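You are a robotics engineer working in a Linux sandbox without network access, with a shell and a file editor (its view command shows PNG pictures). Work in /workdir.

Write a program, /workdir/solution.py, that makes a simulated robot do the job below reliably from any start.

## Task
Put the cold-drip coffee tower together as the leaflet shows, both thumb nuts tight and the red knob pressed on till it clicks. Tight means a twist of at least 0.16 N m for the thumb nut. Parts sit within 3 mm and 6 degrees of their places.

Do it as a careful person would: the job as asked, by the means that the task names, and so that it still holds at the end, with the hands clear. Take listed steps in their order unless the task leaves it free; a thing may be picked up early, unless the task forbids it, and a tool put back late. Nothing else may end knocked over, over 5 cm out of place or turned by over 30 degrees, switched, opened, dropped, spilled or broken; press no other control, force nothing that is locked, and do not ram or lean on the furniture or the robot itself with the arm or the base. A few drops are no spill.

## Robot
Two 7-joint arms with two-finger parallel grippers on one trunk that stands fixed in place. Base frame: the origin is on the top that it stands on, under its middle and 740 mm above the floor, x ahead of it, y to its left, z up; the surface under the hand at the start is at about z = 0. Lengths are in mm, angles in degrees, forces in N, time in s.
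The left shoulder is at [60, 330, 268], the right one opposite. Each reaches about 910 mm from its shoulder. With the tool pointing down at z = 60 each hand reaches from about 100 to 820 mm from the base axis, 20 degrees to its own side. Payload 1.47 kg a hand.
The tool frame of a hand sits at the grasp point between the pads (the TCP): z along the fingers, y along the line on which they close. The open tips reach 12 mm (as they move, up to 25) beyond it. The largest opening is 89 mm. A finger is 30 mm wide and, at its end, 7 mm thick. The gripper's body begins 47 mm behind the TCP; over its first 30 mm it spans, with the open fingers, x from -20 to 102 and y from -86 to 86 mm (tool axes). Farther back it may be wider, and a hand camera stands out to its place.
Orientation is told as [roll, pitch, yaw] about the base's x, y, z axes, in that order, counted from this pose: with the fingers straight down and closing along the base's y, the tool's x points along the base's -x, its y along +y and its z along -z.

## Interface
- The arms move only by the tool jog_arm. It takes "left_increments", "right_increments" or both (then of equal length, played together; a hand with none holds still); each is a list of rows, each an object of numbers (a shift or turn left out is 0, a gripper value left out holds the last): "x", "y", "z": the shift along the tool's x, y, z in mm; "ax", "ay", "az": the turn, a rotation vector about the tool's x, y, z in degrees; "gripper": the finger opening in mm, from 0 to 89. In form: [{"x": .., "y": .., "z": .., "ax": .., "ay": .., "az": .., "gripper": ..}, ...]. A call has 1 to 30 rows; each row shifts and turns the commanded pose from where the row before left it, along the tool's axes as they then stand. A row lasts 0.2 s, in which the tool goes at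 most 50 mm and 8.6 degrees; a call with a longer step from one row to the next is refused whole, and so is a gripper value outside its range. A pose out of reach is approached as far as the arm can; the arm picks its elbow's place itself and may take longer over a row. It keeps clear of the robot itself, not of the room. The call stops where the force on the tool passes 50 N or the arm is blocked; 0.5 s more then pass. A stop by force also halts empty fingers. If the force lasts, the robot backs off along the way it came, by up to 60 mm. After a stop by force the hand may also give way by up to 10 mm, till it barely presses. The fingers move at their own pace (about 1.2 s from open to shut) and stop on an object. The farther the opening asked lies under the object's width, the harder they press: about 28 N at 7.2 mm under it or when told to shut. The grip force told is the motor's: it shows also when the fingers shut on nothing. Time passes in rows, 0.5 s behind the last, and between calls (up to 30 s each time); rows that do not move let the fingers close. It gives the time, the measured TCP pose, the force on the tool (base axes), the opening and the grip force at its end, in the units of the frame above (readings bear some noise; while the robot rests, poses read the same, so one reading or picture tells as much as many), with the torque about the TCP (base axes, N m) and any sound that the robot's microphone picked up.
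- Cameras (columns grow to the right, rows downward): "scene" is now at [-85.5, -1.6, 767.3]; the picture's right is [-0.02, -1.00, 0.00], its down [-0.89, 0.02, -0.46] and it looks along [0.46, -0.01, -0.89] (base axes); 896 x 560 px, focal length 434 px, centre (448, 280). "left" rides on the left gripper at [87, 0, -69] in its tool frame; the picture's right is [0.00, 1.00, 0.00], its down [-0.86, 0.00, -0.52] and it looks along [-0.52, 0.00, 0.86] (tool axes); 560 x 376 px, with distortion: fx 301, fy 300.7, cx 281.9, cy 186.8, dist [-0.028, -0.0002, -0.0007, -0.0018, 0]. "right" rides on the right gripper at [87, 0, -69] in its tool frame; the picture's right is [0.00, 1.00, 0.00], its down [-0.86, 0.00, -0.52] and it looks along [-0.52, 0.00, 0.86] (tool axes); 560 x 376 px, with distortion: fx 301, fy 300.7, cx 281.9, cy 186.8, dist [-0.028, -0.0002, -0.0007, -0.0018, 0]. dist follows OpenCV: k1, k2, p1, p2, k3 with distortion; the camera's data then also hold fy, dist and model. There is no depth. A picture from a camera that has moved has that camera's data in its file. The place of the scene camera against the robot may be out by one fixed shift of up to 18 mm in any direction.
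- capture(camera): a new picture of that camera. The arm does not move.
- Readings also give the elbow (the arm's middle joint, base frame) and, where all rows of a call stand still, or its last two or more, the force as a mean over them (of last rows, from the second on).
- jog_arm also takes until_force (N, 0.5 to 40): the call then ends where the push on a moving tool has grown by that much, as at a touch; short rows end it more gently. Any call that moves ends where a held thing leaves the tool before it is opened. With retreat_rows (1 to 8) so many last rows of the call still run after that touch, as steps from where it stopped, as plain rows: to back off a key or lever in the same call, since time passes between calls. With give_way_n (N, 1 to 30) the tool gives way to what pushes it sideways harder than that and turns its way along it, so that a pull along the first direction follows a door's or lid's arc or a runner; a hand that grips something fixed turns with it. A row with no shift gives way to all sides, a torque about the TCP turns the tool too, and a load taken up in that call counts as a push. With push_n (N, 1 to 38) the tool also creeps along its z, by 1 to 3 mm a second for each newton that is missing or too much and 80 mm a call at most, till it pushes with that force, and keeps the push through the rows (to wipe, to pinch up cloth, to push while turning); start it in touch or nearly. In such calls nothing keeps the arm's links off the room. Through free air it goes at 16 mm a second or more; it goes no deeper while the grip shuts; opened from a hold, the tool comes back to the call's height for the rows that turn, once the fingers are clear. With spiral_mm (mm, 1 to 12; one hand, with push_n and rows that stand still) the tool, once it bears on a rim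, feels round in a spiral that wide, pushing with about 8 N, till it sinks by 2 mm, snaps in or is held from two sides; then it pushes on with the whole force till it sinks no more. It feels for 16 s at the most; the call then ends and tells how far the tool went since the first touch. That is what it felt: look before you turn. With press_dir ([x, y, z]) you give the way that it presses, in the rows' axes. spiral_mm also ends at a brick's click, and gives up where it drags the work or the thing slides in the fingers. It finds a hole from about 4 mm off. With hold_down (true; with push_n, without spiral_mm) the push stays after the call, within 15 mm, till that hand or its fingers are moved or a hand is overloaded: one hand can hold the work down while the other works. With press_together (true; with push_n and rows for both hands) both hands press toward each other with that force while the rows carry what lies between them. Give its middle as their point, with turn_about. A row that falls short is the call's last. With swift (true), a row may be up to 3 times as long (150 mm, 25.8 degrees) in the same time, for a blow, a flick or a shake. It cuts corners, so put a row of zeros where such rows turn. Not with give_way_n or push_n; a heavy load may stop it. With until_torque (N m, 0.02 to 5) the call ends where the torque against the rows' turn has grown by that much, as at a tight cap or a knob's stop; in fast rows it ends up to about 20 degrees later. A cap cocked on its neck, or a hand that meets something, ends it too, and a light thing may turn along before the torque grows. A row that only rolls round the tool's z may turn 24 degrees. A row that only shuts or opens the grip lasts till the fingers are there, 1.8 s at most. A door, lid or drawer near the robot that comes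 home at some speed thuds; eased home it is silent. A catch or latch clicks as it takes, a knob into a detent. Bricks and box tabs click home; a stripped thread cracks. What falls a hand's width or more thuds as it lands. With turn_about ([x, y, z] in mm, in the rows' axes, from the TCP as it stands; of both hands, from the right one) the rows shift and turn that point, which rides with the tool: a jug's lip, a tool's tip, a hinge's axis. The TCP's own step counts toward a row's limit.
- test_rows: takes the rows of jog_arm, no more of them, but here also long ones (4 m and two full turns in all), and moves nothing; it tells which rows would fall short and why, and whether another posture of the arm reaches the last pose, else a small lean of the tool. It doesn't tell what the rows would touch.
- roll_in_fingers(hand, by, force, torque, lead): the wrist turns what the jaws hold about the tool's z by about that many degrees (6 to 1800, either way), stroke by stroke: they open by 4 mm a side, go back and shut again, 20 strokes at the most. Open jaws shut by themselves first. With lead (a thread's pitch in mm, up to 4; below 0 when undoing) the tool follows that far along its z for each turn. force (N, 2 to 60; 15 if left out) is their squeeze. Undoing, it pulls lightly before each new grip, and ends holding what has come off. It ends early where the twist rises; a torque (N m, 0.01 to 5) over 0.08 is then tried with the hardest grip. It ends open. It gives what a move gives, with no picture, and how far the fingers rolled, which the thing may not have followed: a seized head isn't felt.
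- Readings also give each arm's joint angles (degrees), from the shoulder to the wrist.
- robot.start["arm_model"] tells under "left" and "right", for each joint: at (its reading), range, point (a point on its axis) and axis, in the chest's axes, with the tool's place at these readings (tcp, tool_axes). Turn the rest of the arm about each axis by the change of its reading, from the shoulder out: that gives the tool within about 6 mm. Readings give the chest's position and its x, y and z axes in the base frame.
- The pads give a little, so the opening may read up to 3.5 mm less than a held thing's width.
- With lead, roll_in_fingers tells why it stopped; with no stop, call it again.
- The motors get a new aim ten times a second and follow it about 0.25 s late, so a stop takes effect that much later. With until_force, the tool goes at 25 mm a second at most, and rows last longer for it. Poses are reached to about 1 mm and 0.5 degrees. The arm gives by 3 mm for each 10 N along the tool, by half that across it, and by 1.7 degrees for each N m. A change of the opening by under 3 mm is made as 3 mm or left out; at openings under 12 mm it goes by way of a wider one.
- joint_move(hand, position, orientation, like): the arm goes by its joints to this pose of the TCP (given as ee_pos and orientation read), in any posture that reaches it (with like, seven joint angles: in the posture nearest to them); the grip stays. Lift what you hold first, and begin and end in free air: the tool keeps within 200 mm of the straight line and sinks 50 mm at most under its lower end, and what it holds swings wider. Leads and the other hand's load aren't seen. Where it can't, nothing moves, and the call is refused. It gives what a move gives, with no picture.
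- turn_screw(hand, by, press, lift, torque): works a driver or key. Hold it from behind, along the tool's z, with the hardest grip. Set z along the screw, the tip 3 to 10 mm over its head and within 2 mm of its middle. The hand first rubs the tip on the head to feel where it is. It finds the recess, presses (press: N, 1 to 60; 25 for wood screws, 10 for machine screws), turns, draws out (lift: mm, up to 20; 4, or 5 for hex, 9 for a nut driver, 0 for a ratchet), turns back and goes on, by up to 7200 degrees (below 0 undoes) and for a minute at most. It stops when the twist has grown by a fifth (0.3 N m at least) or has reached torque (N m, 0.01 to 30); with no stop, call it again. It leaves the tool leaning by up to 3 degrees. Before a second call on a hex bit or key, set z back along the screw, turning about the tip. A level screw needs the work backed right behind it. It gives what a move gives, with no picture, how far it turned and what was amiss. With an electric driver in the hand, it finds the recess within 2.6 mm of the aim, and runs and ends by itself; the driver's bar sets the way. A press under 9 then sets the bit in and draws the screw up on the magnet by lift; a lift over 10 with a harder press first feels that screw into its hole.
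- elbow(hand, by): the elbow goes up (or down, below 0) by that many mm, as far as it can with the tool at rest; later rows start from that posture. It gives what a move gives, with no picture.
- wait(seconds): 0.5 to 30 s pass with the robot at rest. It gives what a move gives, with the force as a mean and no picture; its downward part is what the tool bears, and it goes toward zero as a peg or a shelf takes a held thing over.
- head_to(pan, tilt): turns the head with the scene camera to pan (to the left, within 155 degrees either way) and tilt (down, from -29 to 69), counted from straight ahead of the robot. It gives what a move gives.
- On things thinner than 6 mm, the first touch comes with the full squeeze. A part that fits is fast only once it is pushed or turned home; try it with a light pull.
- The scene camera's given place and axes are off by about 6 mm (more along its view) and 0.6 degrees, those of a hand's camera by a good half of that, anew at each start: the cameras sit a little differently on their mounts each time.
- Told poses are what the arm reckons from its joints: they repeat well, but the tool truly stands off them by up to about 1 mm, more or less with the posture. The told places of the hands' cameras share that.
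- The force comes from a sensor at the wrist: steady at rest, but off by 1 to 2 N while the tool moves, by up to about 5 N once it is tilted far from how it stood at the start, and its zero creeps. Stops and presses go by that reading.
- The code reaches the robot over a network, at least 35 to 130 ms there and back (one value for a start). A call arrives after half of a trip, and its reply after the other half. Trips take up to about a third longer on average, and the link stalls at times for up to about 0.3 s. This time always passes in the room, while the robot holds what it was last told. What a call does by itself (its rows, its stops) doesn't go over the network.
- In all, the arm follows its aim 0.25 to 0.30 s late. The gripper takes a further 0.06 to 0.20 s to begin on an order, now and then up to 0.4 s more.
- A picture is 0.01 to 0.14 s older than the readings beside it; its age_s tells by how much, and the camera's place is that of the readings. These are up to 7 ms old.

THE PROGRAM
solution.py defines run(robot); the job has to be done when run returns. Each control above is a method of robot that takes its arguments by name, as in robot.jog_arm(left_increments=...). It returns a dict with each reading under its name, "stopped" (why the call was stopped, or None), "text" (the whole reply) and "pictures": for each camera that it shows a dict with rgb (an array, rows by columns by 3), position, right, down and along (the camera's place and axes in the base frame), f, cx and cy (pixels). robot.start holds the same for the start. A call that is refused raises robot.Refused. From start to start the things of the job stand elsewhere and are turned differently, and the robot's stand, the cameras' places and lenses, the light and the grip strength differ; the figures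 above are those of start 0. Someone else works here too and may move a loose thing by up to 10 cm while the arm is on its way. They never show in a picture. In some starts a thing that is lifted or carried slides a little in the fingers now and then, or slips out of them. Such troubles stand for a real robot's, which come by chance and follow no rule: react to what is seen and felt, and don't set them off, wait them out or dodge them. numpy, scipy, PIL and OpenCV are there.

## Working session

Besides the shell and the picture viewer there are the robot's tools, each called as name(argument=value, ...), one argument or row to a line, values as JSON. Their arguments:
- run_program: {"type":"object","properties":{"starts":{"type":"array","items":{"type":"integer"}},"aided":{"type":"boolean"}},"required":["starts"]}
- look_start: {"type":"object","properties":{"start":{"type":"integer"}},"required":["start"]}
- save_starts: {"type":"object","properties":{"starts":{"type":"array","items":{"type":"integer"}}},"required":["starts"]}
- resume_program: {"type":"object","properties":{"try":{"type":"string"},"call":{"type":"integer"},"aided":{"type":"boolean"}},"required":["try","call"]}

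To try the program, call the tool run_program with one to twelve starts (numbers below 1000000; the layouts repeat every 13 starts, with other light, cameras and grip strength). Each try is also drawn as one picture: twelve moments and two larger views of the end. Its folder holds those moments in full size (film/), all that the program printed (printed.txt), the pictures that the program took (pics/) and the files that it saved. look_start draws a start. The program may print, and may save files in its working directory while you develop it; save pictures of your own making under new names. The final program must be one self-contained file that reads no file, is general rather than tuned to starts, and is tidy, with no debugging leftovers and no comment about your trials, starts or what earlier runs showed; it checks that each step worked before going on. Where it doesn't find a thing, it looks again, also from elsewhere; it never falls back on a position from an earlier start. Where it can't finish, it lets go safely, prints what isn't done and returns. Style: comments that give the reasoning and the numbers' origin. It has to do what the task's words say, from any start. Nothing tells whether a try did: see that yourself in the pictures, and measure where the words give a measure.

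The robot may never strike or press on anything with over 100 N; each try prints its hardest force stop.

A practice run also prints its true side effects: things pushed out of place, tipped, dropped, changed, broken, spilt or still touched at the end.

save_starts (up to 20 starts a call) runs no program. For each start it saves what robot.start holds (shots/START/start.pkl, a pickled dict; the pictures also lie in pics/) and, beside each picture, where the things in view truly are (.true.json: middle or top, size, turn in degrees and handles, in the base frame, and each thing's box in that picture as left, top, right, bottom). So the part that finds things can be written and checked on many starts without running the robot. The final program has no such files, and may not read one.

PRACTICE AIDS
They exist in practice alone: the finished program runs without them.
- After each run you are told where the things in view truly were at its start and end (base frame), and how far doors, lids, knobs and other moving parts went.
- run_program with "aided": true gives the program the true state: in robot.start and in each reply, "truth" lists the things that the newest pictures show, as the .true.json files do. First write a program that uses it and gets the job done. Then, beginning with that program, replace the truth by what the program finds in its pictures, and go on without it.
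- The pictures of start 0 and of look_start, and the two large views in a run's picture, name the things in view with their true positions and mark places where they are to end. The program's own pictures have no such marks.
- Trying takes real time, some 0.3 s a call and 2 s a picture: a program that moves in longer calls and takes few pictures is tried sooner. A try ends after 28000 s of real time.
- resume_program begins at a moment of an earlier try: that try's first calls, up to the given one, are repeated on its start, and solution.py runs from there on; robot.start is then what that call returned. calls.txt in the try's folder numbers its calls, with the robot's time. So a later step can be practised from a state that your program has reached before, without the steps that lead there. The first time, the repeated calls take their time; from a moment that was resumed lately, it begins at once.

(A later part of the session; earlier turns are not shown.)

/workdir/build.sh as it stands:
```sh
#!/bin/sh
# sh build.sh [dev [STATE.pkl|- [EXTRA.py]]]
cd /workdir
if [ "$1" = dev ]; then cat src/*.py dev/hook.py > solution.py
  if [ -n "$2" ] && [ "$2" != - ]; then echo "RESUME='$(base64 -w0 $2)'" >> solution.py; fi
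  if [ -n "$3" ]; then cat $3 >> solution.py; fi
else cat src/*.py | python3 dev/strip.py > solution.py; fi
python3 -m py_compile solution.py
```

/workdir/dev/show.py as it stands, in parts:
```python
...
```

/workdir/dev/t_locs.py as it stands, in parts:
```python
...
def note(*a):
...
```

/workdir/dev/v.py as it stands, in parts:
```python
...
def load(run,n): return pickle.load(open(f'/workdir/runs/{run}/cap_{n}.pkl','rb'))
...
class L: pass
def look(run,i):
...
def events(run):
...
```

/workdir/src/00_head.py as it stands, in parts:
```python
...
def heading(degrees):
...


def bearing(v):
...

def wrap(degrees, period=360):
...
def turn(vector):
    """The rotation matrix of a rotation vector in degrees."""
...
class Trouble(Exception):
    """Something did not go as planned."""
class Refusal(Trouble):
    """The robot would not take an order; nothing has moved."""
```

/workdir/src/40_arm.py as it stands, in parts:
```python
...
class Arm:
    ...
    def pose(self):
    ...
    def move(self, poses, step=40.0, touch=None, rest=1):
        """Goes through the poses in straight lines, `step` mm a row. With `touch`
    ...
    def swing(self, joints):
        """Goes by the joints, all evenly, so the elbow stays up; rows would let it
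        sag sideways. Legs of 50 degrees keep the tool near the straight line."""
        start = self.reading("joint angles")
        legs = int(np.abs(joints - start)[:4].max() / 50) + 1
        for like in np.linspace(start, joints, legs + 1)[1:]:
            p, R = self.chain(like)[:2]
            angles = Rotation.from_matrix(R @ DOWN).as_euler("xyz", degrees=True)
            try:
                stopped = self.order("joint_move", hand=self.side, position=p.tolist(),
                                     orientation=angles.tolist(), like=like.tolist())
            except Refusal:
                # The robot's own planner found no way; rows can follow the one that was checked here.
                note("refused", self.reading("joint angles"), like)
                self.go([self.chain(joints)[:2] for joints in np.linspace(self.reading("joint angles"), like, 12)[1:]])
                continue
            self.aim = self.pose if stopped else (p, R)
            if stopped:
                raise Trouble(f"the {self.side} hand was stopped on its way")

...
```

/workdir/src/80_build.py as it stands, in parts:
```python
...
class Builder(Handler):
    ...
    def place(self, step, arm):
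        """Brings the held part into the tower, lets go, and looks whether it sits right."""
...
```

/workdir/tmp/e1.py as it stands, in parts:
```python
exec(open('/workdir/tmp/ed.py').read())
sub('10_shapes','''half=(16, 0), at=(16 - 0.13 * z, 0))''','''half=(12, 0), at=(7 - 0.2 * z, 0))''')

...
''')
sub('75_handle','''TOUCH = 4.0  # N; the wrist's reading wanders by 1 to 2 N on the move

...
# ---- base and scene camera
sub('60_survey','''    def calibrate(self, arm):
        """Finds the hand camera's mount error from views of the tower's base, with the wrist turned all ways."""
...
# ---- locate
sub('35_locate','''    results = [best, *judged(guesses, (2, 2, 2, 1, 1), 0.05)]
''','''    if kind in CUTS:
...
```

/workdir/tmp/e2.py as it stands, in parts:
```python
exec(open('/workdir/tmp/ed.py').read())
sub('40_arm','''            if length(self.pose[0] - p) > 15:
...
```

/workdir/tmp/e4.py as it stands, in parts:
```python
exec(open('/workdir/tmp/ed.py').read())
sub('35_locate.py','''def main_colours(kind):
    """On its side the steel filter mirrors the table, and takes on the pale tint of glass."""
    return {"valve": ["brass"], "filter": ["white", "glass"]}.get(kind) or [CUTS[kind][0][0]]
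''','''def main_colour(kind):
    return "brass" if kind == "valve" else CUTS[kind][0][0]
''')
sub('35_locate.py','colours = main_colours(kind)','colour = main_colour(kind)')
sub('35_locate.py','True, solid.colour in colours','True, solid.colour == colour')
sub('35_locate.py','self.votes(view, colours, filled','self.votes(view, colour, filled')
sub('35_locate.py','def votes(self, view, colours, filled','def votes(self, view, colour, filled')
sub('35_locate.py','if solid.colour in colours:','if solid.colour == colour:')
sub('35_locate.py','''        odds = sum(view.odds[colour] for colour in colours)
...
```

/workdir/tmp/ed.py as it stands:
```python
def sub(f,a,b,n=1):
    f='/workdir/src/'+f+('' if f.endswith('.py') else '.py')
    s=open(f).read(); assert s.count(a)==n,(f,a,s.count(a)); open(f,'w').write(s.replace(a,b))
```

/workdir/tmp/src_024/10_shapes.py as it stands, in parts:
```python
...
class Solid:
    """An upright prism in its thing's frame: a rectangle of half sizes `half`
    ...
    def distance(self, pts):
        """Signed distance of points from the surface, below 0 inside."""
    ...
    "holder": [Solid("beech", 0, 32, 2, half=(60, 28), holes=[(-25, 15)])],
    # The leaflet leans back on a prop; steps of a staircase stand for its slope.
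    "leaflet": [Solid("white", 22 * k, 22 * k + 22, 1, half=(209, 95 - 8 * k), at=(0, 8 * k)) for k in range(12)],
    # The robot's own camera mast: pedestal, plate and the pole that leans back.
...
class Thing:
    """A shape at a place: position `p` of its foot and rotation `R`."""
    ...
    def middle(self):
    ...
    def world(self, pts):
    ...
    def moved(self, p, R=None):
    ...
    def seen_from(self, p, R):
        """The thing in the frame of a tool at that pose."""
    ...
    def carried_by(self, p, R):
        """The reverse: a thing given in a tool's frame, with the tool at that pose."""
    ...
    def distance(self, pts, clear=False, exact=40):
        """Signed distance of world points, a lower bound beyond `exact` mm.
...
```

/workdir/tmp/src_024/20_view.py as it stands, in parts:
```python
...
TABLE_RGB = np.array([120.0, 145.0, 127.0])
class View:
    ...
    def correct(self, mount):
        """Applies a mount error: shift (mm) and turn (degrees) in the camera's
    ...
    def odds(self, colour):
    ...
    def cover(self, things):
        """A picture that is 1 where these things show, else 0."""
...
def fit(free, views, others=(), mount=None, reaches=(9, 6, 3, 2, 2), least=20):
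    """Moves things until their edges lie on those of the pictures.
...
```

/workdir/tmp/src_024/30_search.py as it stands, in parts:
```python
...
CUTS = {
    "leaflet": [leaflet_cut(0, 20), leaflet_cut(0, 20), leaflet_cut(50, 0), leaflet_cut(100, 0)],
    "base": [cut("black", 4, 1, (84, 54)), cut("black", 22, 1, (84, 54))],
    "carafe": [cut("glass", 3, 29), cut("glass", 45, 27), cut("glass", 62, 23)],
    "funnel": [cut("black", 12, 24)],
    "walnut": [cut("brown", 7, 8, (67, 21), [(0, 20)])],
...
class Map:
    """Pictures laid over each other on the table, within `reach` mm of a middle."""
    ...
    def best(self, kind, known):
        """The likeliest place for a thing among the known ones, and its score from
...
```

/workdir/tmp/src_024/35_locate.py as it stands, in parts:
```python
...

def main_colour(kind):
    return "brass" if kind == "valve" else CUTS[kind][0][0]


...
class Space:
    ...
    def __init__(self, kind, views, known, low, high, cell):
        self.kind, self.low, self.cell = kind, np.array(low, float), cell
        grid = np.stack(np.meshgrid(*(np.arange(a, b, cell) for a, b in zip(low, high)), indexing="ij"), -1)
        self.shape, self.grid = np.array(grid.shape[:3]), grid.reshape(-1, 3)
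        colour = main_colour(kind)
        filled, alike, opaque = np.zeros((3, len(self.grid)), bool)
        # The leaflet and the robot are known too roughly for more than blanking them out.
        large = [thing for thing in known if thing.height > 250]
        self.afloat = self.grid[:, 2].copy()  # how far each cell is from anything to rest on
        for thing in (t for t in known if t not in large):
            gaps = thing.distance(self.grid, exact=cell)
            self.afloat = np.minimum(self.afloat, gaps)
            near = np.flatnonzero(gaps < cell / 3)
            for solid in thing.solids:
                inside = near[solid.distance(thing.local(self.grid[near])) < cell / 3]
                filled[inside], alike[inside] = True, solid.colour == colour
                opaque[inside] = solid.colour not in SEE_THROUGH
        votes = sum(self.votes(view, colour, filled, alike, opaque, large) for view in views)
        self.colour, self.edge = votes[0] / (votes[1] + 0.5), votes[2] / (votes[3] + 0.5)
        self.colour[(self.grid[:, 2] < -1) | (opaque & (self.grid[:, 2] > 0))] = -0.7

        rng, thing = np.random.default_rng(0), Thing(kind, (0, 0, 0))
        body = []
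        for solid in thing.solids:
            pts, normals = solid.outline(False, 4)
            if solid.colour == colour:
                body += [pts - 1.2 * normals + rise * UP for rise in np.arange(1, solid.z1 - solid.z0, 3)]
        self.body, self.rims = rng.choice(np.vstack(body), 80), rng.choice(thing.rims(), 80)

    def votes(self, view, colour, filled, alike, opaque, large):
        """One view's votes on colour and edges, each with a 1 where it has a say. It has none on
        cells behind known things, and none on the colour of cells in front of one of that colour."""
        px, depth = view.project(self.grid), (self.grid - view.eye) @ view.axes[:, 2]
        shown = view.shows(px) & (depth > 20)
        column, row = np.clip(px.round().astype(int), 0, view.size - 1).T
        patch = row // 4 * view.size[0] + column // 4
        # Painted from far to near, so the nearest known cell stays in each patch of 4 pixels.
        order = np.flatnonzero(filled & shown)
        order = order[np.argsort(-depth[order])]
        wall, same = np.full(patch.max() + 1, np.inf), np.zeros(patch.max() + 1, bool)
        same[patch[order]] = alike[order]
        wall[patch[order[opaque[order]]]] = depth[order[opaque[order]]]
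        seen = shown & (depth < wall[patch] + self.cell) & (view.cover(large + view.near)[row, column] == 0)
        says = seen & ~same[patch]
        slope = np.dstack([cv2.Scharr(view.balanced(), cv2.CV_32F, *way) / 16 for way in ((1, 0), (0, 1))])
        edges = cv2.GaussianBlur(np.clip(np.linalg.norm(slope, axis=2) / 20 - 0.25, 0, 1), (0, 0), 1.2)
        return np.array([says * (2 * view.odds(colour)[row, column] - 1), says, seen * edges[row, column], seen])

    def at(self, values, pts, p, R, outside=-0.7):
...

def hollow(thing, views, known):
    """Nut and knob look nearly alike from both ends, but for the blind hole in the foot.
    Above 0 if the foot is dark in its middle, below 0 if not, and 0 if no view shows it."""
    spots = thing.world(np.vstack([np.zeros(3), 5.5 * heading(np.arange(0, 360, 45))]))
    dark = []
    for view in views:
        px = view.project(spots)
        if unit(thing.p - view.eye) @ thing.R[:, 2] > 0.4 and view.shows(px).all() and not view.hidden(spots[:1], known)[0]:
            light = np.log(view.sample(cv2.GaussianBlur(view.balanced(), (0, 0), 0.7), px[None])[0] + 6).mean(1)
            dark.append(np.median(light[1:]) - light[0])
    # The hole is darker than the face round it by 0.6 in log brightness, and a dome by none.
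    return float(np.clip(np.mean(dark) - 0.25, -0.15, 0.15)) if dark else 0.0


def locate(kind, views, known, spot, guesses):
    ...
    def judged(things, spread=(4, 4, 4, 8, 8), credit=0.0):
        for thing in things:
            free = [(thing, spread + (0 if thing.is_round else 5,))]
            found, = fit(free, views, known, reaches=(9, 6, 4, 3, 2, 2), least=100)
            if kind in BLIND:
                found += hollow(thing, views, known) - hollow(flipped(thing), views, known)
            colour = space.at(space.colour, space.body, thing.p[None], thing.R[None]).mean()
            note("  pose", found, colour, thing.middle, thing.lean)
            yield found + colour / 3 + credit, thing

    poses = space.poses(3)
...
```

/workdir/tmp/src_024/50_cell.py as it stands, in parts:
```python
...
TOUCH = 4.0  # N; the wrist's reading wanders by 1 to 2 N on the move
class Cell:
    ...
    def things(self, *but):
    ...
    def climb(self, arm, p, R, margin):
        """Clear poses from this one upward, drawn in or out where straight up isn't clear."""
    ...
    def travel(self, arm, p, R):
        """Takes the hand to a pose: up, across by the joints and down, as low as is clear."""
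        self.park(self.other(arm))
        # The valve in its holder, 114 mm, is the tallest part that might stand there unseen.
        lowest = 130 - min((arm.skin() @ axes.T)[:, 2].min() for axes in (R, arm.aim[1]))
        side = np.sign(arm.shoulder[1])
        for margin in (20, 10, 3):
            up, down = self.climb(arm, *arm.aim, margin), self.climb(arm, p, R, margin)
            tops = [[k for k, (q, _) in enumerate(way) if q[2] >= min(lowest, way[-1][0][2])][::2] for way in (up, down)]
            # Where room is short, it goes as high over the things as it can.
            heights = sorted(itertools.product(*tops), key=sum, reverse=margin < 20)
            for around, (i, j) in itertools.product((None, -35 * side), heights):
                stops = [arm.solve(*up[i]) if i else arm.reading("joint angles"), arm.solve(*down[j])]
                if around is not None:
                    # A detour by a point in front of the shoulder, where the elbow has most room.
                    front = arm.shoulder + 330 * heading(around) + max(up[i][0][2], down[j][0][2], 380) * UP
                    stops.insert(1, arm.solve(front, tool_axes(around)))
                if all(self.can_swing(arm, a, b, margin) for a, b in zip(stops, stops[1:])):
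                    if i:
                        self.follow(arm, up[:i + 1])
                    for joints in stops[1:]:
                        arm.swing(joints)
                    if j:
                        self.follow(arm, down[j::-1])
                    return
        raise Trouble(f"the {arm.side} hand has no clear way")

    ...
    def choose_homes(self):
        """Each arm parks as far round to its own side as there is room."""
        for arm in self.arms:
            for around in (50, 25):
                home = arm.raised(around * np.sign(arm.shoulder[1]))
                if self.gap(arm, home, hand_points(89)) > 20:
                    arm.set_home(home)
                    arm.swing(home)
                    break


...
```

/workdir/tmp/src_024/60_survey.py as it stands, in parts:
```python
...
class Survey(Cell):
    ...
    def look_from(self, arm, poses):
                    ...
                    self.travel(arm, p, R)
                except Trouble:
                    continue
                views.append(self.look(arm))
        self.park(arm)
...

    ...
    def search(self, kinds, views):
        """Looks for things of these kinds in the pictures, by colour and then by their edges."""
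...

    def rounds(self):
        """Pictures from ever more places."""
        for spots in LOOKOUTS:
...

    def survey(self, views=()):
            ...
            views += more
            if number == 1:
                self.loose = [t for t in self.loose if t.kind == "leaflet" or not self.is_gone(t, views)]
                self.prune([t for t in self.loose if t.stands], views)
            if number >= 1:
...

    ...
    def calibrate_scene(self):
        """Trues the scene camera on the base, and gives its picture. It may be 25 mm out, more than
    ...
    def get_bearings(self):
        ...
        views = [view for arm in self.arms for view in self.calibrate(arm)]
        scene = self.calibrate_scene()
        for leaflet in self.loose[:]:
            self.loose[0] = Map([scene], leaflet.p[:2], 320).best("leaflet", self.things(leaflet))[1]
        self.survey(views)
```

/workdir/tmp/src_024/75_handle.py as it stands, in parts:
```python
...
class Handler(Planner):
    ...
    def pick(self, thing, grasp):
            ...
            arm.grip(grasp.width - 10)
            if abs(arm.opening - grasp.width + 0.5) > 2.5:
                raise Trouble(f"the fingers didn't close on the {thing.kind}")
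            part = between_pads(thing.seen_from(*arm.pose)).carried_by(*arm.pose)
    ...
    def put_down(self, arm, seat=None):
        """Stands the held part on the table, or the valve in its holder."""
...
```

```bash
cd /workdir; cat > tmp/w.py <<'E'
import re,sys
run,a,b=sys.argv[1],int(sys.argv[2]),int(sys.argv[3])
import glob
for n,l in enumerate(open(glob.glob(f'/workdir/runs/{run}*/wire.txt')[0]),1):
    if not a<=n<=b: continue
    h='right' if 'right' in l.split('->')[0] else 'left'
    g=lambda k:(re.search(h+'_'+k+r': (\[[^\]]*\]|\S+)',l) or [0,''])[1]
    head=re.sub(r"'position'.*|'press_dir': \[[^\]]*\]|_increments|[{}']",'',l.split('->')[0])[:48]
    print(n,head,(re.search(r't: (\S+)',l) or [0,''])[1],g('ee_pos'),g('orientation'),g('grip_width'),g('force'),(re.search(r'stopped.{0,70}',l) or [''])[0][20:],(re.search(r'heard.*',l) or [''])[0])
E
python3 tmp/w.py 024_start225 455 490; python3 - <<'E'
import pickle
for i in (97,98,99,100,101,102,103,118):
  d=pickle.load(open('/workdir/runs/024_start225/look_%03d.pkl'%i,'rb'))
  print(i,d['camera'],[(t['name'][-6:],t['centre'],t['tilt']) for t in d['truth'] if any(k in t['name'] for k in('filter','leaflet','valve','base')) and 'knob' not in t['name']], [(k,p.round()) for k,p,R in d['loose'] if k=='leaflet'])
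E
RAW=1 S=1 N=2 python3 dev/show.py 024_start225:97 024_start225:99 024_start225:100 024_start225:101
```

```text
455 jog_arm left: 8  923.1 [514.2, 218.1, 146.2] [-30.8, -25.8, -42.5] 4.0 [-0.4, -1.0, -1.2]  
456 jog_arm left: 5  925.8 [514.1, 218.3, 221.7] [-30.9, -25.6, -42.5] 3.6 [-0.2, -1.2, -1.3]  
457 joint_move hand: left,  928.1 [475.1, 81.0, 237.4] [-10.1, -29.9, -151.3] 0.0 [-0.3, -1.0, 0.1]  the held thing left the tool; the commanded pose is now  
458 jog_arm left: 1  930.1 [475.0, 81.1, 237.0] [-10.1, -30.0, -151.2] 88.3 [-0.2, -0.7, 0.2]  
459 joint_move hand: left,  932.8 [434.6, 74.1, 202.8] [4.1, -10.2, 116.4] 88.3 [0.0, -0.9, 0.0]  
460 joint_move hand: left,  935.1 [370.6, 52.7, 179.2] [0.1, -15.1, 17.2] 88.3 [0.4, -0.9, -0.9]  
461 jog_arm left: 3  936.4 [370.1, 52.6, 155.2] [-0.2, -14.7, 17.4] 88.3 [0.4, -0.2, 0.6]  
462 wait seconds: 0.5  937.5 [370.1, 52.6, 155.1] [-0.1, -14.8, 17.4] 88.3 [0.2, -0.1, 0.2]  
463 capture camera: left        
464 joint_move hand: left,  940.3 [471.9, -4.9, 154.5] [0.2, -15.2, 102.6] 88.3 [-0.2, -1.0, -0.2]  
465 wait seconds: 0.5  941.4 [471.8, -4.5, 154.6] [0.2, -15.1, 102.5] 88.3 [-0.3, -1.0, 0.0]  
466 capture camera: left        
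467 joint_move hand: left,  945.3 [440.8, 164.4, 154.6] [0.2, -15.0, -82.6] 88.3 [0.0, -0.7, 0.2]  
468 wait seconds: 0.5  946.4 [441.0, 164.2, 154.7] [0.2, -14.9, -82.8] 88.3 [-0.2, -0.9, 0.1]  
469 capture camera: left        
470 joint_move hand: left,  948.5 [444.4, 397.3, 361.3] [8.2, -6.3, -112.6] 88.3 [-0.3, -0.7, 0.0]  
471 joint_move hand: left,  950.5 [207.2, 506.7, 540.3] [0.1, 0.1, -130.0] 88.3 [-0.2, -0.7, 0.1]  
472 jog_arm right: 1  951.4 [208.6, -506.5, 540.1] [0.0, 0.0, 130.2] 88.8 [-0.2, -0.4, 0.3]  
473 joint_move hand: right,  953.6 [496.3, -350.1, 373.8] [-8.0, -6.0, 119.3] 88.8 [-0.4, -0.5, 0.6]  
474 joint_move hand: right,  955.4 [506.5, -46.2, 228.6] [-5.1, -13.8, 100.0] 88.8 [-0.9, -0.5, 4.4] : the force on the tool passed its limit at 66 N (the rea 
475 joint_move hand: right,  958.0 [506.4, 74.1, 222.7] [-3.2, -1.8, -174.8] 90.0 [7.6, -0.1, 24.9]  
476 joint_move hand: right,  959.1 [501.2, 85.7, 220.8] [-3.4, -2.3, -168.3] 88.8 [-0.8, 0.4, 0.2] : the held thing left the tool; the commanded pose is now 
477 joint_move hand: right,  961.8 [513.0, -352.5, 426.7] [-1.2, -0.6, 161.8] 88.8 [-0.1, -0.2, 0.6]  
478 joint_move hand: right,  964.3 [208.7, -505.6, 540.2] [-0.1, 0.0, 130.0] 88.8 [-0.5, -0.2, 0.4]  
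479 jog_arm left: 1  965.1 [207.4, 507.1, 539.8] [0.1, 0.0, -130.0] 88.3 [0.1, -0.9, -0.1]  
480 joint_move hand: left,  968.0 [497.2, 365.9, 426.4] [-1.9, -7.2, 167.8] 88.3 [0.1, -0.8, -0.1]  
481 joint_move hand: left,  969.8 [511.8, -37.4, 264.8] [-4.8, -11.9, 108.2] 88.3 [-0.5, 0.3, -0.7]  the force on the tool passed its limit at 82 N (the read 
482 joint_move hand: left,  972.1 [497.4, 99.5, 255.3] [1.9, -4.1, -170.5] 88.8 [-0.4, -1.9, 1.8]  
483 joint_move hand: left,  974.8 [444.1, 220.8, 238.0] [6.4, -15.9, -87.6] 89.5 [3.1, -4.0, 35.1]  
484 wait seconds: 0.5  975.9 [444.1, 220.8, 238.0] [6.4, -15.8, -87.6] 89.5 [3.1, -3.9, 35.4]  
485 capture camera: left        
486 joint_move hand: left,  977.3 [440.5, 244.1, 236.4] [3.1, -13.6, -88.3] 88.8 [-0.3, -1.4, -0.2]  the held thing left the tool; the commanded pose is now  
487 joint_move hand: left,  979.1 [395.5, 430.4, 399.4] [7.0, -4.0, -112.8] 88.8 [-0.3, -1.0, -0.3]  
488 joint_move hand: left,  981.6 [208.3, 506.4, 540.1] [-0.1, -0.1, -129.8] 88.8 [0.0, -0.7, -0.2]  
489 capture camera: scene        
490 capture camera: scene        
97 left [('r base', [220.0, 86.0, 109.0], 0), ('filter', [473.0, 306.0, 10.0], 102), (' valve', [334.0, -170.0, 60.0], 0), ('eaflet', [602.0, -50.0, 133.0], 0)] [('leaflet', array([610., -55.,   0.]))]
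98 left [('r base', [220.0, 86.0, 109.0], 0), ('filter', [473.0, 306.0, 10.0], 102), (' valve', [297.0, -210.0, 60.0], 9), ('eaflet', [374.0, -132.0, 165.0], 0)] [('leaflet', array([610., -55.,   0.]))]
99 left [('r base', [220.0, 86.0, 109.0], 0), ('filter', [473.0, 306.0, 10.0], 102), (' valve', [298.0, -222.0, 60.0], 9), ('eaflet', [482.0, -230.0, 151.0], 5)] [('leaflet', array([610., -55.,   0.]))]
100 left [('r base', [220.0, 86.0, 109.0], 0), ('filter', [473.0, 306.0, 10.0], 102), (' valve', [298.0, -222.0, 60.0], 9), ('eaflet', [485.0, -222.0, 150.0], 6)] [('leaflet', array([610., -55.,   0.]))]
101 left [('r base', [220.0, 86.0, 109.0], 0), ('filter', [473.0, 305.0, 10.0], 102), (' valve', [294.0, -242.0, 60.0], 8), ('eaflet', [541.0, 226.0, 133.0], 0)] [('leaflet', array([610., -55.,   0.]))]
102 scene [('r base', [220.0, 86.0, 109.0], 0), ('filter', [513.0, 402.0, 10.0], 102), (' valve', [294.0, -242.0, 60.0], 8)] [('leaflet', array([610., -55.,   0.]))]
103 scene [('r base', [220.0, 86.0, 109.0], 0), ('filter', [513.0, 402.0, 10.0], 102), (' valve', [294.0, -242.0, 60.0], 8)] [('leaflet', array([610., -55.,   0.]))]
118 scene [('r base', [216.0, 85.0, 109.0], 0), ('filter', [487.0, 420.0, 10.0], 102), (' valve', [294.0, -242.0, 60.0], 8)] [('leaflet', array([610., -55.,   0.]))]
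```

View /workdir/tmp/a.png

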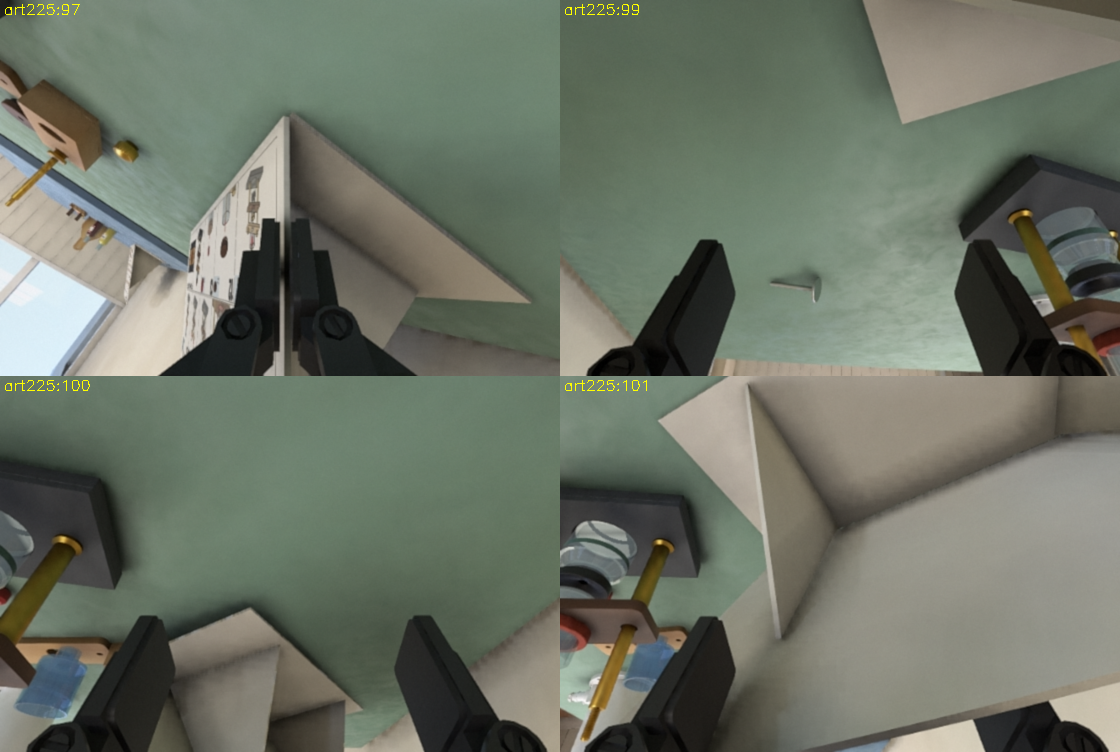

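```bash
cd /workdir; cat dev/t_locs.py; grep -E ' held ' runs/024_start225/log.txt | tr -s ' '| tail -2; cat > tmp/t5.py <<'E'
exec(open('/workdir/dev/v.py').read())
D={}
for r in sorted(glob.glob('/workdir/runs/02[0-4]*')):
    for i,ev,kind,l in events(r.split('/')[-1]):
        if ev=='held': D.setdefault(kind,[]).append(float(l.split()[3]))
for k,v in D.items(): print(k,len(v),sorted(v)[:5],np.median(v))
ims=[]
for i in (73,74,75,76,77,79):
    o=look('024_start225',i); v=o.view; im=v.rgb[:,:,::-1].copy()
    m=v.cover([t for t in o.loose if t.kind=='leaflet']); cs,_=cv2.findContours(m.astype(np.uint8),cv2.RETR_LIST,cv2.CHAIN_APPROX_NONE); cv2.drawContours(im,cs,-1,(0,0,255),1); ims.append(im)
cv2.imwrite('tmp/a.png',np.vstack([np.hstack(ims[:3]),np.hstack(ims[3:])]))
E
python3 tmp/t5.py
```

```text
"""all recorded examinations: located pose against the truth"""
exec(open('/workdir/dev/v.py').read())
V=os.environ.get('V')
def note(*a):
    if V: print('     ',*[np.round(x,2) if not isinstance(x,str) else x for x in a])
cases=[]
for run in sorted(glob.glob('/workdir/runs/0*')):
    run=run.split('/')[-1]
    if run<'018' or not os.path.exists(f'/workdir/runs/{run}/log.txt'): continue
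    for l in open(f'/workdir/runs/{run}/log.txt'):
        m=re.match(r'\d+ #(\d+) located (\w+) \[([^]]*)\] (\d)',l)
        if m: cases.append((run,int(m[1]),m[2],np.array(m[3].split(),float),int(m[4])))
for c,(run,i,kind,spot,n) in enumerate(cases):
    if len(sys.argv)>1 and str(c) not in sys.argv[1:]: continue
    os_=[look(run,k) for k in range(i-n+1,i+1)]; o=os_[-1]; t0=time.time()
    known=o.tower+o.loose+[Thing('mast',(0,0,0)),Thing('column',(60,330,0)),Thing('column',(60,-330,0))]
    tr=[t for x in os_ for t in x.d['truth'] or [] if NAMES.get(t['name'])==kind and all(k.kind!=kind or length(k.middle-t['centre'])>10 for k in known)]
    s,t=locate(kind,[x.view for x in os_],known,spot,[])
    tr=min(tr,key=lambda x:length(x['centre']-t.middle)) if tr else None
    print(c,run[-3:],i,kind,'%.2f'%s,t.middle,'lean %.0f az %.0f'%(t.lean,bearing(t.R[:,2])),'| true',tr and (tr['centre'],tr['tilt'],tr['yaw']),'%.0fs'%(time.time()-t0),flush=True)
659 #72 held 0.91 [-0.06 -0.07 82.85] -0.23 6.00
920 #97 held 0.44 [28.22 -0.58 75.78] -42.10 4.30
carafe 37 [0.47, 0.48, 0.48, 0.48, 0.49] 0.55
funnel 28 [0.49, 0.51, 0.53, 0.55, 0.56] 0.76
walnut 34 [0.73, 0.78, 0.8, 0.82, 0.83] 0.895
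cylinder 26 [0.71, 0.73, 0.74, 0.74, 0.76] 0.8
filter 37 [0.44, 0.87, 0.88, 0.89, 0.89] 0.93
dish 27 [0.23, 0.5, 0.51, 0.53, 0.54] 0.67
beech 25 [0.9, 0.9, 0.92, 0.92, 0.93] 0.96
nut 58 [0.23, 0.34, 0.42, 0.48, 0.52] 0.69
tank 28 [0.49, 0.57, 0.59, 0.6, 0.61] 0.66
valve 24 [0.58, 0.58, 0.59, 0.6, 0.61] 0.65
lid 29 [0.45, 0.5, 0.55, 0.55, 0.59] 0.69
knob 28 [0.4, 0.44, 0.49, 0.49, 0.49] 0.64
```

View /workdir/tmp/a.png

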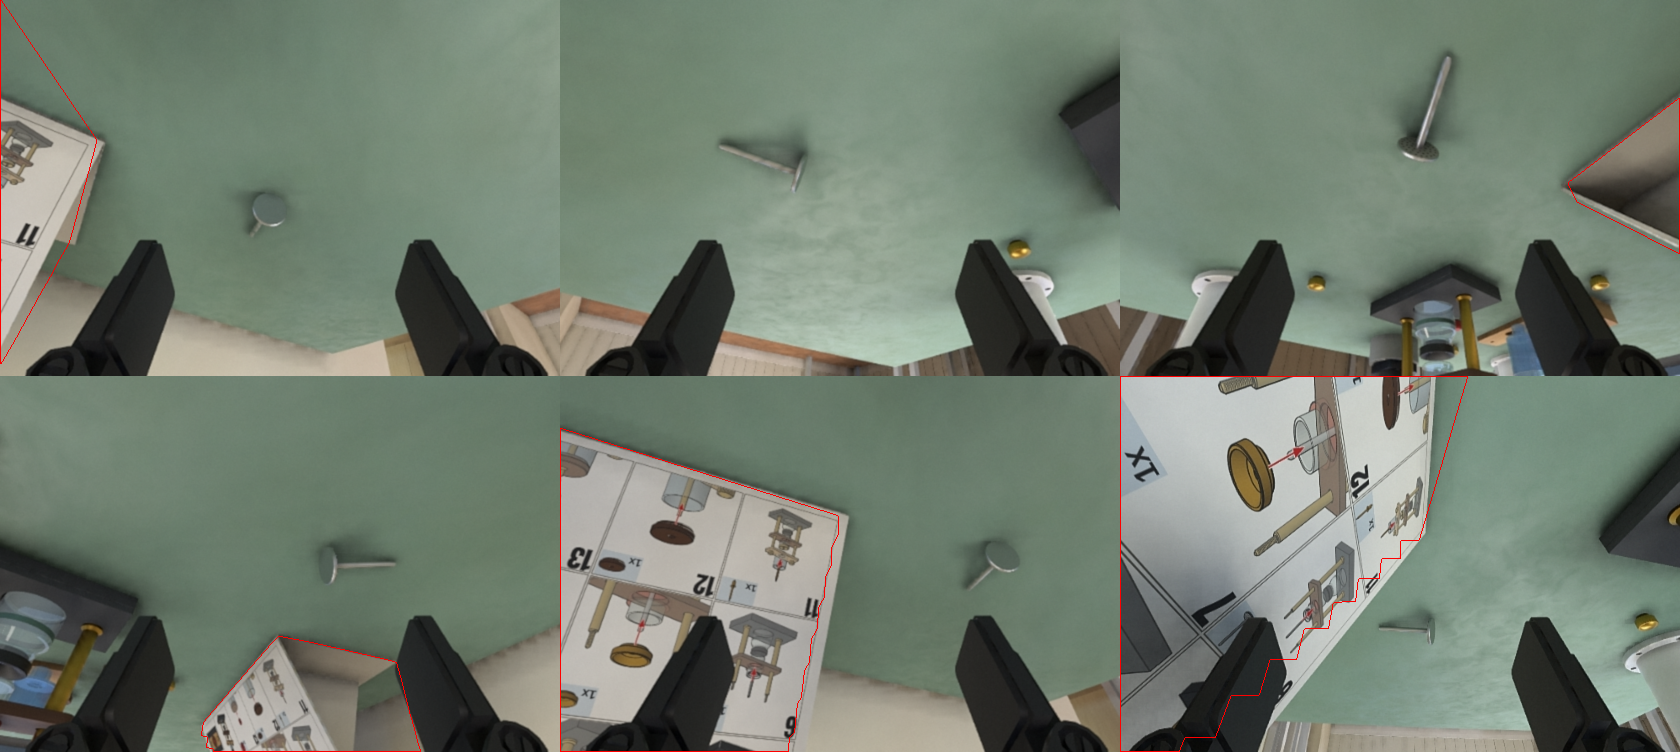

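```bash
cd /workdir; cat > tmp/t5.py <<'E'
exec(open('/workdir/dev/v.py').read())
D={}; E=[]
for r in sorted(glob.glob('/workdir/runs/0*')):
    run=r.split('/')[-1]
    if run<'018' or not os.path.exists(r+'/log.txt'): continue
    for i,ev,kind,l in events(run):
        if ev=='held': D.setdefault(kind,[]).append(float(l.split()[-1]))
    ev=[i for i,e,k,l in events(run) if e=='STEP' and i>15]
    if not ev: continue
    try:
        ds=[pickle.load(open(r+'/look_%03d.pkl'%i,'rb')) for i in range(0,ev[0]+1)]
        t=[t for d in ds for t in d['truth'] if t['name']=='leaflet'][0]; k,p,R=[x for x in ds[-1]['loose'] if x[0]=='leaflet'][0]
    except Exception as e: continue
    E.append(np.r_[((np.array(t['centre'])-p)@R)[:2],wrap(t['yaw']-bearing(R[:,0]),360)])
print(t)
E=np.array(E); print(len(E),'mean',E.mean(0),'sd',E.std(0),'min',E.min(0),'max',E.max(0))
for k,v in D.items(): print(k,np.round(np.percentile(v,[0,5,50,95,100]),1))
o=look('024_start225',74)
for i,pts in ((73,[(268,209)]),(74,[(200,156),(180,151),(238,170)]),(75,[(318,100),(322,80),(298,150)]),(76,[(328,188),(365,188)]),(77,[(442,180),(415,203)])):
    v=look('024_start225',i).view; tab=TABLE_RGB/v.balance
    for x,y in pts:
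        c=np.log((cv2.GaussianBlur(v.rgb,(0,0),.7)[y,x]+6.)/tab); print(i,np.array([c[0]-c[1],c[2]-c[1],c.mean()]),{k:int(p[y,x]) for k,p in v.packed.items() if p[y,x]>20})
E
python3 tmp/t5.py
```

```text
{'name': 'leaflet', 'centre': [619.0, -145.0, 133.0], 'size': [420.0, 193.0, 265.0], 'yaw': -85.0, 'tilt': 0, 'foot_top_z': [0.0, 265.0]}
33 mean [-1.91  0.05  0.3 ] sd [6.3  3.13 0.83] min [-21.59  -7.23  -1.  ] max [7.8  7.98 2.  ]
None [42.1 43.  51.8 55.7 55.7]
cylinder [ 6.1 40.2 41.4 50.8 51.5]
carafe [43.5 43.9 44.4 44.6 58.1]
funnel [46.7 47.1 47.5 48.1 48.1]
walnut [57.9 57.9 58.  58.1 58.1]
filter [4.3 5.9 6.  6.1 6.1]
dish [45.1 45.2 45.6 46.  46.1]
beech [57.9 57.9 58.  58.1 58.3]
nut [23.  23.1 23.6 24.1 24.9]
tank [54.7 54.8 55.5 55.8 56.1]
valve [7.9 7.9 8.  8.1 8.2]
lid [54.7 54.7 55.5 56.1 56.1]
knob [19.5 19.5 19.9 20.1 20.1]
73 [ 0.02  0.07 -0.19] {'table': 45, 'glass': 158, 'blue': 25}
74 [ 0.06  0.01 -0.31] {'table': 180, 'glass': 27, 'black': 28}
74 [ 0.13  0.02 -0.14] {'glass': 53, 'white': 89, 'black': 65}
74 [0.15 0.07 0.08] {'white': 217}
75 [ 0.1   0.02 -0.2 ] {'table': 21, 'glass': 86, 'white': 54, 'black': 66}
75 [0.16 0.07 0.02] {'white': 224}
75 [ 0.14  0.03 -0.61] {'black': 219}
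76 [ 0.01  0.04 -0.23] {'table': 209, 'glass': 24}
76 [0.15 0.1  0.2 ] {'white': 237}
77 [ 0.02  0.04 -0.21] {'table': 200, 'glass': 34}
77 [ 0.1   0.01 -0.24] {'table': 46, 'glass': 69, 'white': 33, 'black': 74}
```

```bash
cd /workdir; cat > tmp/t6.py <<'E'
exec(open('/workdir/dev/v.py').read())
from multiprocessing import Pool
def fit_leaflet(leaflet,views,others):
    sheet=Thing("sheet",leaflet.world((0,2,130.5)),R=leaflet.R@turn((54,0,0)),solids=[Solid("white",0,4,0.5,half=(209.5,162))])
    rider=leaflet.seen_from(sheet.p,sheet.R)
    f,=fit([(sheet,(20,8,8,0.5,2,2))],views,others,reaches=(16,12,8,5,3,2))
    t=rider.carried_by(sheet.p,sheet.R)
    return f,t,sheet
def one(run):
    r='/workdir/runs/'+run
    ev=[i for i,e,k,l in events(run) if e=='STEP' and i>15]
    sc=[i for i,e,k,l in events(run) if e=='scene']
    if not ev or not sc: return
    os_=[look(run,i) for i in range(4,min(ev[0],sc[-1]+6)+1)]; last=look(run,ev[0]+1)
    tr=[t for o in os_ for t in o.d['truth'] or [] if t['name']=='leaflet']
    if not tr: return
    t=tr[0]; L=[x for x in last.loose if x.kind=='leaflet'][0]
    mounts={o.side:o.mount for o in os_ if o.side!='scene'}; mounts['scene']=last.d['scene']
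    for o in os_: o.view.correct(mounts[o.side])
    views=[o.view for o in os_]; known=last.tower+[Thing('mast',(0,0,0)),Thing('column',(60,330,0)),Thing('column',(60,-330,0))]
    err=lambda L:np.r_[((np.array(t['centre'])-L.p)@L.R)[:2],wrap(t['yaw']-L.yaw,360)]
    t0=time.time(); M=Map(views,L.p[:2],320).best('leaflet',known)[1]; t1=time.time()
    f,F,sh=fit_leaflet(L,views,known)
    return run[-3:],err(L),err(M),'%.0fs'%(t1-t0),'%.2f'%f,err(F),F.p[2].round(1),round(F.lean,1),'%.0fs'%(time.time()-t1)
runs=[r.split('/')[-1] for r in sorted(glob.glob('/workdir/runs/02[0124]*')) if os.path.exists(r+'/log.txt')]
np.set_printoptions(precision=0)
with Pool(2) as p:
    for x in p.imap(one,runs):
        if x: print(*x,flush=True)
E
python3 tmp/t6.py
```

```text
196 [-7.  0.  1.] [-2. -1.  1.] 5s 0.68 [1. 1. 0.] 4.4 0.1 1s
199 [-2.  5.  0.] [-5.  0.  0.] 4s 0.53 [0. 0. 0.] 2.9 0.2 1s
201 [ 1. -3.  1.] [ 3. -0.  1.] 5s 0.61 [3. 1. 1.] 5.9 0.7 1s
202 [ 1. -3.  1.] [-2. -1.  1.] 4s 0.56 [-7.  2. -0.] 7.2 1.2 1s
203 [ 8. -4. -1.] [ 3. -2. -1.] 4s 0.60 [-2.  0. -1.] 4.5 0.4 1s
204 [ 0.  2. -1.] [ 1. -1. -1.] 4s 0.59 [-2. -1. -0.] 3.6 0.5 1s
207 [-2. -0. -1.] [-2. -0. -1.] 4s 0.60 [-2. -0. -0.] 3.7 0.4 1s
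209 [-4.  2.  1.] [1. 1. 1.] 4s 0.64 [1. 1. 0.] 3.8 0.2 1s
218 [-1.  3. -1.] [2. 0. 1.] 4s 0.62 [-3.  1.  0.] 2.8 0.1 1s
219 [5. 0. 0.] [-2. -1.  0.] 5s 0.57 [-0. -1. -0.] 2.2 0.3 1s
221 [ 2. -2.  0.] [-1. -0.  0.] 4s 0.65 [-2. -0.  0.] 3.0 0.3 1s
223 [ 2. -1.  1.] [-0. -1.  1.] 4s 0.65 [3. 1. 1.] 4.7 0.6 1s
224 [-22.   0.   1.] [-9.  2. -1.] 4s 0.38 [-6.  5. -1.] 10.0 2.2 1s
225 [-6.  8.  0.] [0. 2. 0.] 5s 0.49 [1. 1. 0.] 3.2 0.1 1s
226 [-6. -0.  2.] [-1. -1.  0.] 4s 0.62 [ 0. -1.  0.] 2.8 0.2 1s
227 [-3.  5.  1.] [-1.  0.  1.] 4s 0.30 [3. 4. 0.] 8.3 1.2 1s
228 [ 6.  0. -1.] [ 3. -0.  1.] 5s 0.64 [ 1. -1.  0.] 3.4 0.1 1s
235 [1. 1. 1.] [3. 1. 1.] 5s 0.54 [2. 2. 0.] 4.9 0.5 1s
225 [-6. -7.  0.] [-0. -0.  0.] 4s 0.50 [ 3. -1. -0.] 1.8 0.3 1s
227 [-3.  5.  1.] [-1.  3.  1.] 4s 0.42 [-1.  1. -0.] 3.6 0.2 1s
244 [-5.  1.  1.] [0. 0. 1.] 4s 0.61 [-1.  1.  0.] 3.9 0.1 1s
245 [-2. -3.  0.] [-5. -1.  0.] 4s 0.56 [-4. -0.  0.] 4.1 0.1 1s
246 [ 2.  3. -1.] [ 0.  0. -1.] 4s 0.60 [ 1. -0. -0.] 3.4 0.1 1s
247 [ 2. -2.  0.] [-1. -0.  0.] 4s 0.68 [-1.  1. -0.] 4.3 0.6 1s
248 [3. 4. 1.] [2. 1. 1.] 4s 0.60 [3. 0. 0.] 3.4 0.3 1s
249 [-5. -1.  1.] [-3. -1.  1.] 4s 0.52 [-1.  1.  1.] 5.7 0.1 1s
```

```bash
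cd /workdir; cat > tmp/e3.py <<'E'
exec(open('/workdir/tmp/ed.py').read())
sub('10_shapes','''    # The leaflet leans back on a prop; steps of a staircase stand for its slope.
    "leaflet": [Solid("white", 22 * k, 22 * k + 22, 1, half''','''    # The leaflet leans back on a prop; steps of a staircase stand for its slope, with 9 mm for the error of its place.
    "leaflet": [Solid("white", 22 * k, 22 * k + 22, 10, half''')
sub('60_survey','''    def rounds(self):
''','''    def find_leaflet(self, views):
        """It is large and mostly half hidden, so it takes all the pictures to place it."""
        for leaflet in (t for t in self.loose if t.kind == "leaflet"):
            score, seen = Map(views, leaflet.p[:2], 420).best("leaflet", self.things(leaflet))
            note("leaflet", score, seen.p, seen.yaw)
            if score > 0.3:
                leaflet.p, leaflet.R = seen.p, seen.R

    def rounds(self):
''')
sub('60_survey','''            if number == 1:
''','''            if number == 1:
                self.find_leaflet(views)
''')
sub('60_survey','''        scene = self.calibrate_scene()
        for leaflet in self.loose[:]:
            self.loose[0] = Map([scene], leaflet.p[:2], 320).best("leaflet", self.things(leaflet))[1]
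''','''        self.find_leaflet(views + [self.calibrate_scene()])
''')
sub('60_survey','''                except Trouble:
                    continue
''','''                except Refusal:
                    continue
''')
sub('50_cell','raise Trouble(f"the {arm.side} hand has no clear way")','raise Refusal(f"the {arm.side} hand has no clear way")')
sub('00_head','"""The robot would not take an order; nothing has moved."""','"""A move can\'t be made; the hand has touched nothing."""')
sub('90_job','''        for arm in self.arms:
            if arm.held:
                self.put_down(arm)
        slipped''','''        for arm in self.arms:
            if not arm.is_parked:
                # Something is not as it was thought to be, so the hand feels its way up before it swings.
                arm.move(self.climb(arm, *arm.aim, 3), step=5, touch=2 * TOUCH)
            if arm.held:
                self.put_down(arm)
        slipped''')
sub('75_handle','''            if abs(arm.opening - grasp.width + 0.5) > 2.5:
''','''            # The pads give more on a round wall than on a thin stem.
            if not -min(3, grasp.width / 7) < arm.opening - grasp.width < 2:
''')

# steel
sub('35_locate','''def main_colour(kind):
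    return "brass" if kind == "valve" else CUTS[kind][0][0]
''','''def main_colours(kind):
    """The steel filter is white only from above; on its side it mirrors the table and its own shadow."""
    return {"valve": ("brass",), "filter": ("white", "glass", "black")}.get(kind) or CUTS[kind][0][:1]
''')
sub('35_locate','colour = main_colour(kind)','colours = main_colours(kind)')
sub('35_locate','True, solid.colour == colour','True, solid.colour in colours')
sub('35_locate','self.votes(view, colour, filled','self.votes(view, colours, filled')
sub('35_locate','if solid.colour == colour:','if solid.colour in colours:')
sub('35_locate','def votes(self, view, colour, filled','def votes(self, view, colours, filled')
sub('35_locate','''        return np.array([says * (2 * view.odds(colour)[row, column] - 1), says, seen * edges[row, column], seen])
''','''        odds = sum(map(view.odds, colours))
        return np.array([says * (2 * odds[row, column] - 1), says, seen * edges[row, column], seen])
''')
sub('35_locate','''def hollow(thing, views, known):
''','''def can_stay(thing, known):
    """Whether a part could keep that pose. It can't be in the leaflet or the robot; and unless
    it touches something, it must be on the table with its middle lower than a tip of 12 degrees would take it."""
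    rims = thing.rims()
    gaps = [(t.distance(rims).min(), t.height > 250) for t in known]
    if any(large and gap < -13 for gap, large in gaps):
        return False
    heights = [-((rims - thing.middle) @ turn(tip)[2]).min() for tip in 12 * heading(np.arange(0, 360, 45))]
    return min(gaps)[0] < 5 or abs(rims[:, 2].min()) < 4 and min(heights) > thing.middle[2] - rims[:, 2].min() - 1.5


def hollow(thing, views, known):
''')
sub('35_locate','''            note("  pose", found, colour, thing.middle, thing.lean)
            yield found + colour / 3 + credit, thing
''','''            note("  pose", found, colour, thing.middle, thing.lean, can_stay(thing, known))
            yield found + colour / 3 + credit - 0.3 * (not can_stay(thing, known)), thing
''')
E
python3 tmp/e3.py; sh build.sh dev; sed -i "s/    if len(sys.argv)>1 and str(c) not in sys.argv\[1:\]: continue/    if len(sys.argv)>1 and str(c) not in sys.argv[1:] and kind not in sys.argv[1:]: continue\n    if c%int(os.environ.get('M',1))!=int(os.environ.get('K',0)): continue/" dev/t_locs.py; (M=2 K=0 python3 dev/t_locs.py filter > tmp/l0.txt & M=2 K=1 python3 dev/t_locs.py filter > tmp/l1.txt; wait); sort -n tmp/l0.txt tmp/l1.txt | tr -s ' '
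```

```text
4 156 75 filter 0.41 [61.7 31.13 34.38] lean 171 az -147 | true ([104.0, 59.0, 30.0], 65, 135.0) 18s
18 169 69 filter 0.81 [445.37 223.35 9.47] lean 103 az 29 | true ([445.0, 223.0, 10.0], 102, 112.0) 19s
23 171 88 filter 0.53 [280.09 -49.27 118.14] lean 107 az -176 | true ([291.0, -48.0, 138.0], 0, -177.0) 17s
86 224 54 filter 0.73 [ 345.76 -227.38 10.72] lean 100 az 16 | true ([345.0, -229.0, 10.0], 102, -161.0) 13s
87 224 62 filter 0.78 [309.02 0.62 37.41] lean 0 az -87 | true ([309.0, 0.0, 36.0], 0, 106.0) 16s
88 224 77 filter 0.53 [176.48 405.07 36. ] lean 0 az 59 | true ([309.0, 0.0, 36.0], 0, 106.0) 13s
99 226 68 filter 0.87 [371.36 456.16 37.91] lean 0 az -96 | true ([371.0, 456.0, 36.0], 0, -173.0) 12s
100 226 86 filter 0.24 [760.04 348.02 39.74] lean 157 az -122 | true ([371.0, 456.0, 36.0], 0, -173.0) 15s
101 226 91 filter 0.54 [584.28 235.08 37.53] lean 73 az 5 | true ([371.0, 456.0, 36.0], 0, -173.0) 19s
104 225 76 filter 0.77 [472.44 306.73 9.8 ] lean 102 az 22 | true ([473.0, 306.0, 10.0], 102, -69.0) 12s
105 225 80 filter 0.36 [518.07 145.67 49.96] lean 7 az 47 | true ([473.0, 306.0, 10.0], 102, -69.0) 17s
106 225 94 filter 0.30 [518.69 149.53 50.73] lean 11 az 69 | true ([473.0, 306.0, 10.0], 102, -69.0) 18s
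107 225 136 filter 0.51 [441.33 128.47 36.02] lean 0 az 40 | true ([487.0, 420.0, 10.0], 102, 51.0) 19s
108 225 155 filter 0.42 [349.4 104.15 33.34] lean 175 az -54 | true ([487.0, 420.0, 10.0], 102, 51.0) 17s
109 225 159 filter 0.34 [275.62 181.71 34.72] lean 11 az -155 | true ([487.0, 420.0, 10.0], 102, 51.0) 16s
110 225 162 filter 0.42 [793.63 427.67 40.09] lean 7 az -31 | true ([487.0, 420.0, 10.0], 102, 51.0) 6s
```

```bash
cd /workdir; (M=2 K=0 timeout 1500 python3 dev/t_locs.py > tmp/l0.txt & M=2 K=1 timeout 1500 python3 dev/t_locs.py > tmp/l1.txt; wait); cat > tmp/t7.py <<'E'
import re,numpy as np
D={}
for l in list(open('/workdir/tmp/l0.txt'))+list(open('/workdir/tmp/l1.txt')):
    m=re.match(r'(\d+) (\d+) (\d+) (\w+) (\S+) \[(.*?)\] lean (\d+).*true (?:\(\[(.*?)\], (\d+))?',l)
    e=np.linalg.norm(np.array(m[6].split(),float)-np.array(m[8].split(','),float)) if m[8] else 999
    D.setdefault(m[4],[[],[]])[int(e>8)].append((float(m[5]),int(m[1]),int(e)))
for k,(a,b) in D.items(): print(k,'ok',[x[0] for x in sorted(a)],'\n   wrong',sorted(b))
E
python3 tmp/t7.py
```

```text
Still running in the background as job /tmp/bash_jobs.1000/8b9609f2cd88 (pid 9227).
```

```bash
cd /workdir; J=/tmp/bash_jobs.1000/8b9609f2cd88; for k in $(seq 55); do [ -f $J/rc ] && break; sleep 10; done; cat $J/rc $J/stdout $J/stderr; wc -l tmp/l0.txt tmp/l1.txt
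```

```text
0
funnel ok [0.97, 1.0, 1.01] 
   wrong []
cylinder ok [0.57, 0.6, 0.63, 0.77, 0.82] 
   wrong []
filter ok [0.73, 0.78, 0.81, 0.87] 
   wrong [(0.34, 109, 319), (0.36, 105, 171), (0.41, 4, 50), (0.51, 107, 296), (0.53, 23, 22), (0.53, 88, 426), (0.54, 101, 307)]
carafe ok [0.5, 0.53, 0.55, 0.56, 0.57, 0.64, 0.67] 
   wrong [(0.2, 5, 209)]
nut ok [0.87, 0.95, 0.97, 1.0, 1.01, 1.01, 1.01, 1.02, 1.03, 1.08, 1.08, 1.08, 1.09, 1.09, 1.1, 1.1, 1.12, 1.13, 1.15, 1.15, 1.15, 1.3, 1.32, 1.34] 
   wrong [(0.37, 73, 366), (0.47, 71, 376), (0.55, 72, 366), (0.56, 28, 249)]
dish ok [0.76, 0.88, 0.9, 0.94, 0.94, 0.96, 0.96] 
   wrong []
valve ok [0.79, 0.81] 
   wrong [(0.34, 36, 53)]
knob ok [0.89, 1.19, 1.29, 1.3, 1.31, 1.34, 1.35, 1.35, 1.36, 1.47] 
   wrong [(0.2, 64, 332), (0.25, 63, 321), (0.29, 38, 999), (0.41, 39, 999), (1.06, 40, 999), (1.16, 42, 999), (1.17, 44, 999), (1.18, 41, 999), (1.18, 43, 999)]
tank ok [0.73, 0.75, 0.85] 
   wrong []
lid ok [0.68, 0.87, 0.89, 0.91, 0.92, 0.92] 
   wrong []
beech ok [0.72, 0.73, 0.74, 0.74, 0.76, 0.77, 0.81, 0.9] 
   wrong [(0.35, 89, 11)]
walnut ok [0.72, 1.0, 1.04] 
   wrong []
   50 tmp/l0.txt
   55 tmp/l1.txt
  105 total
```

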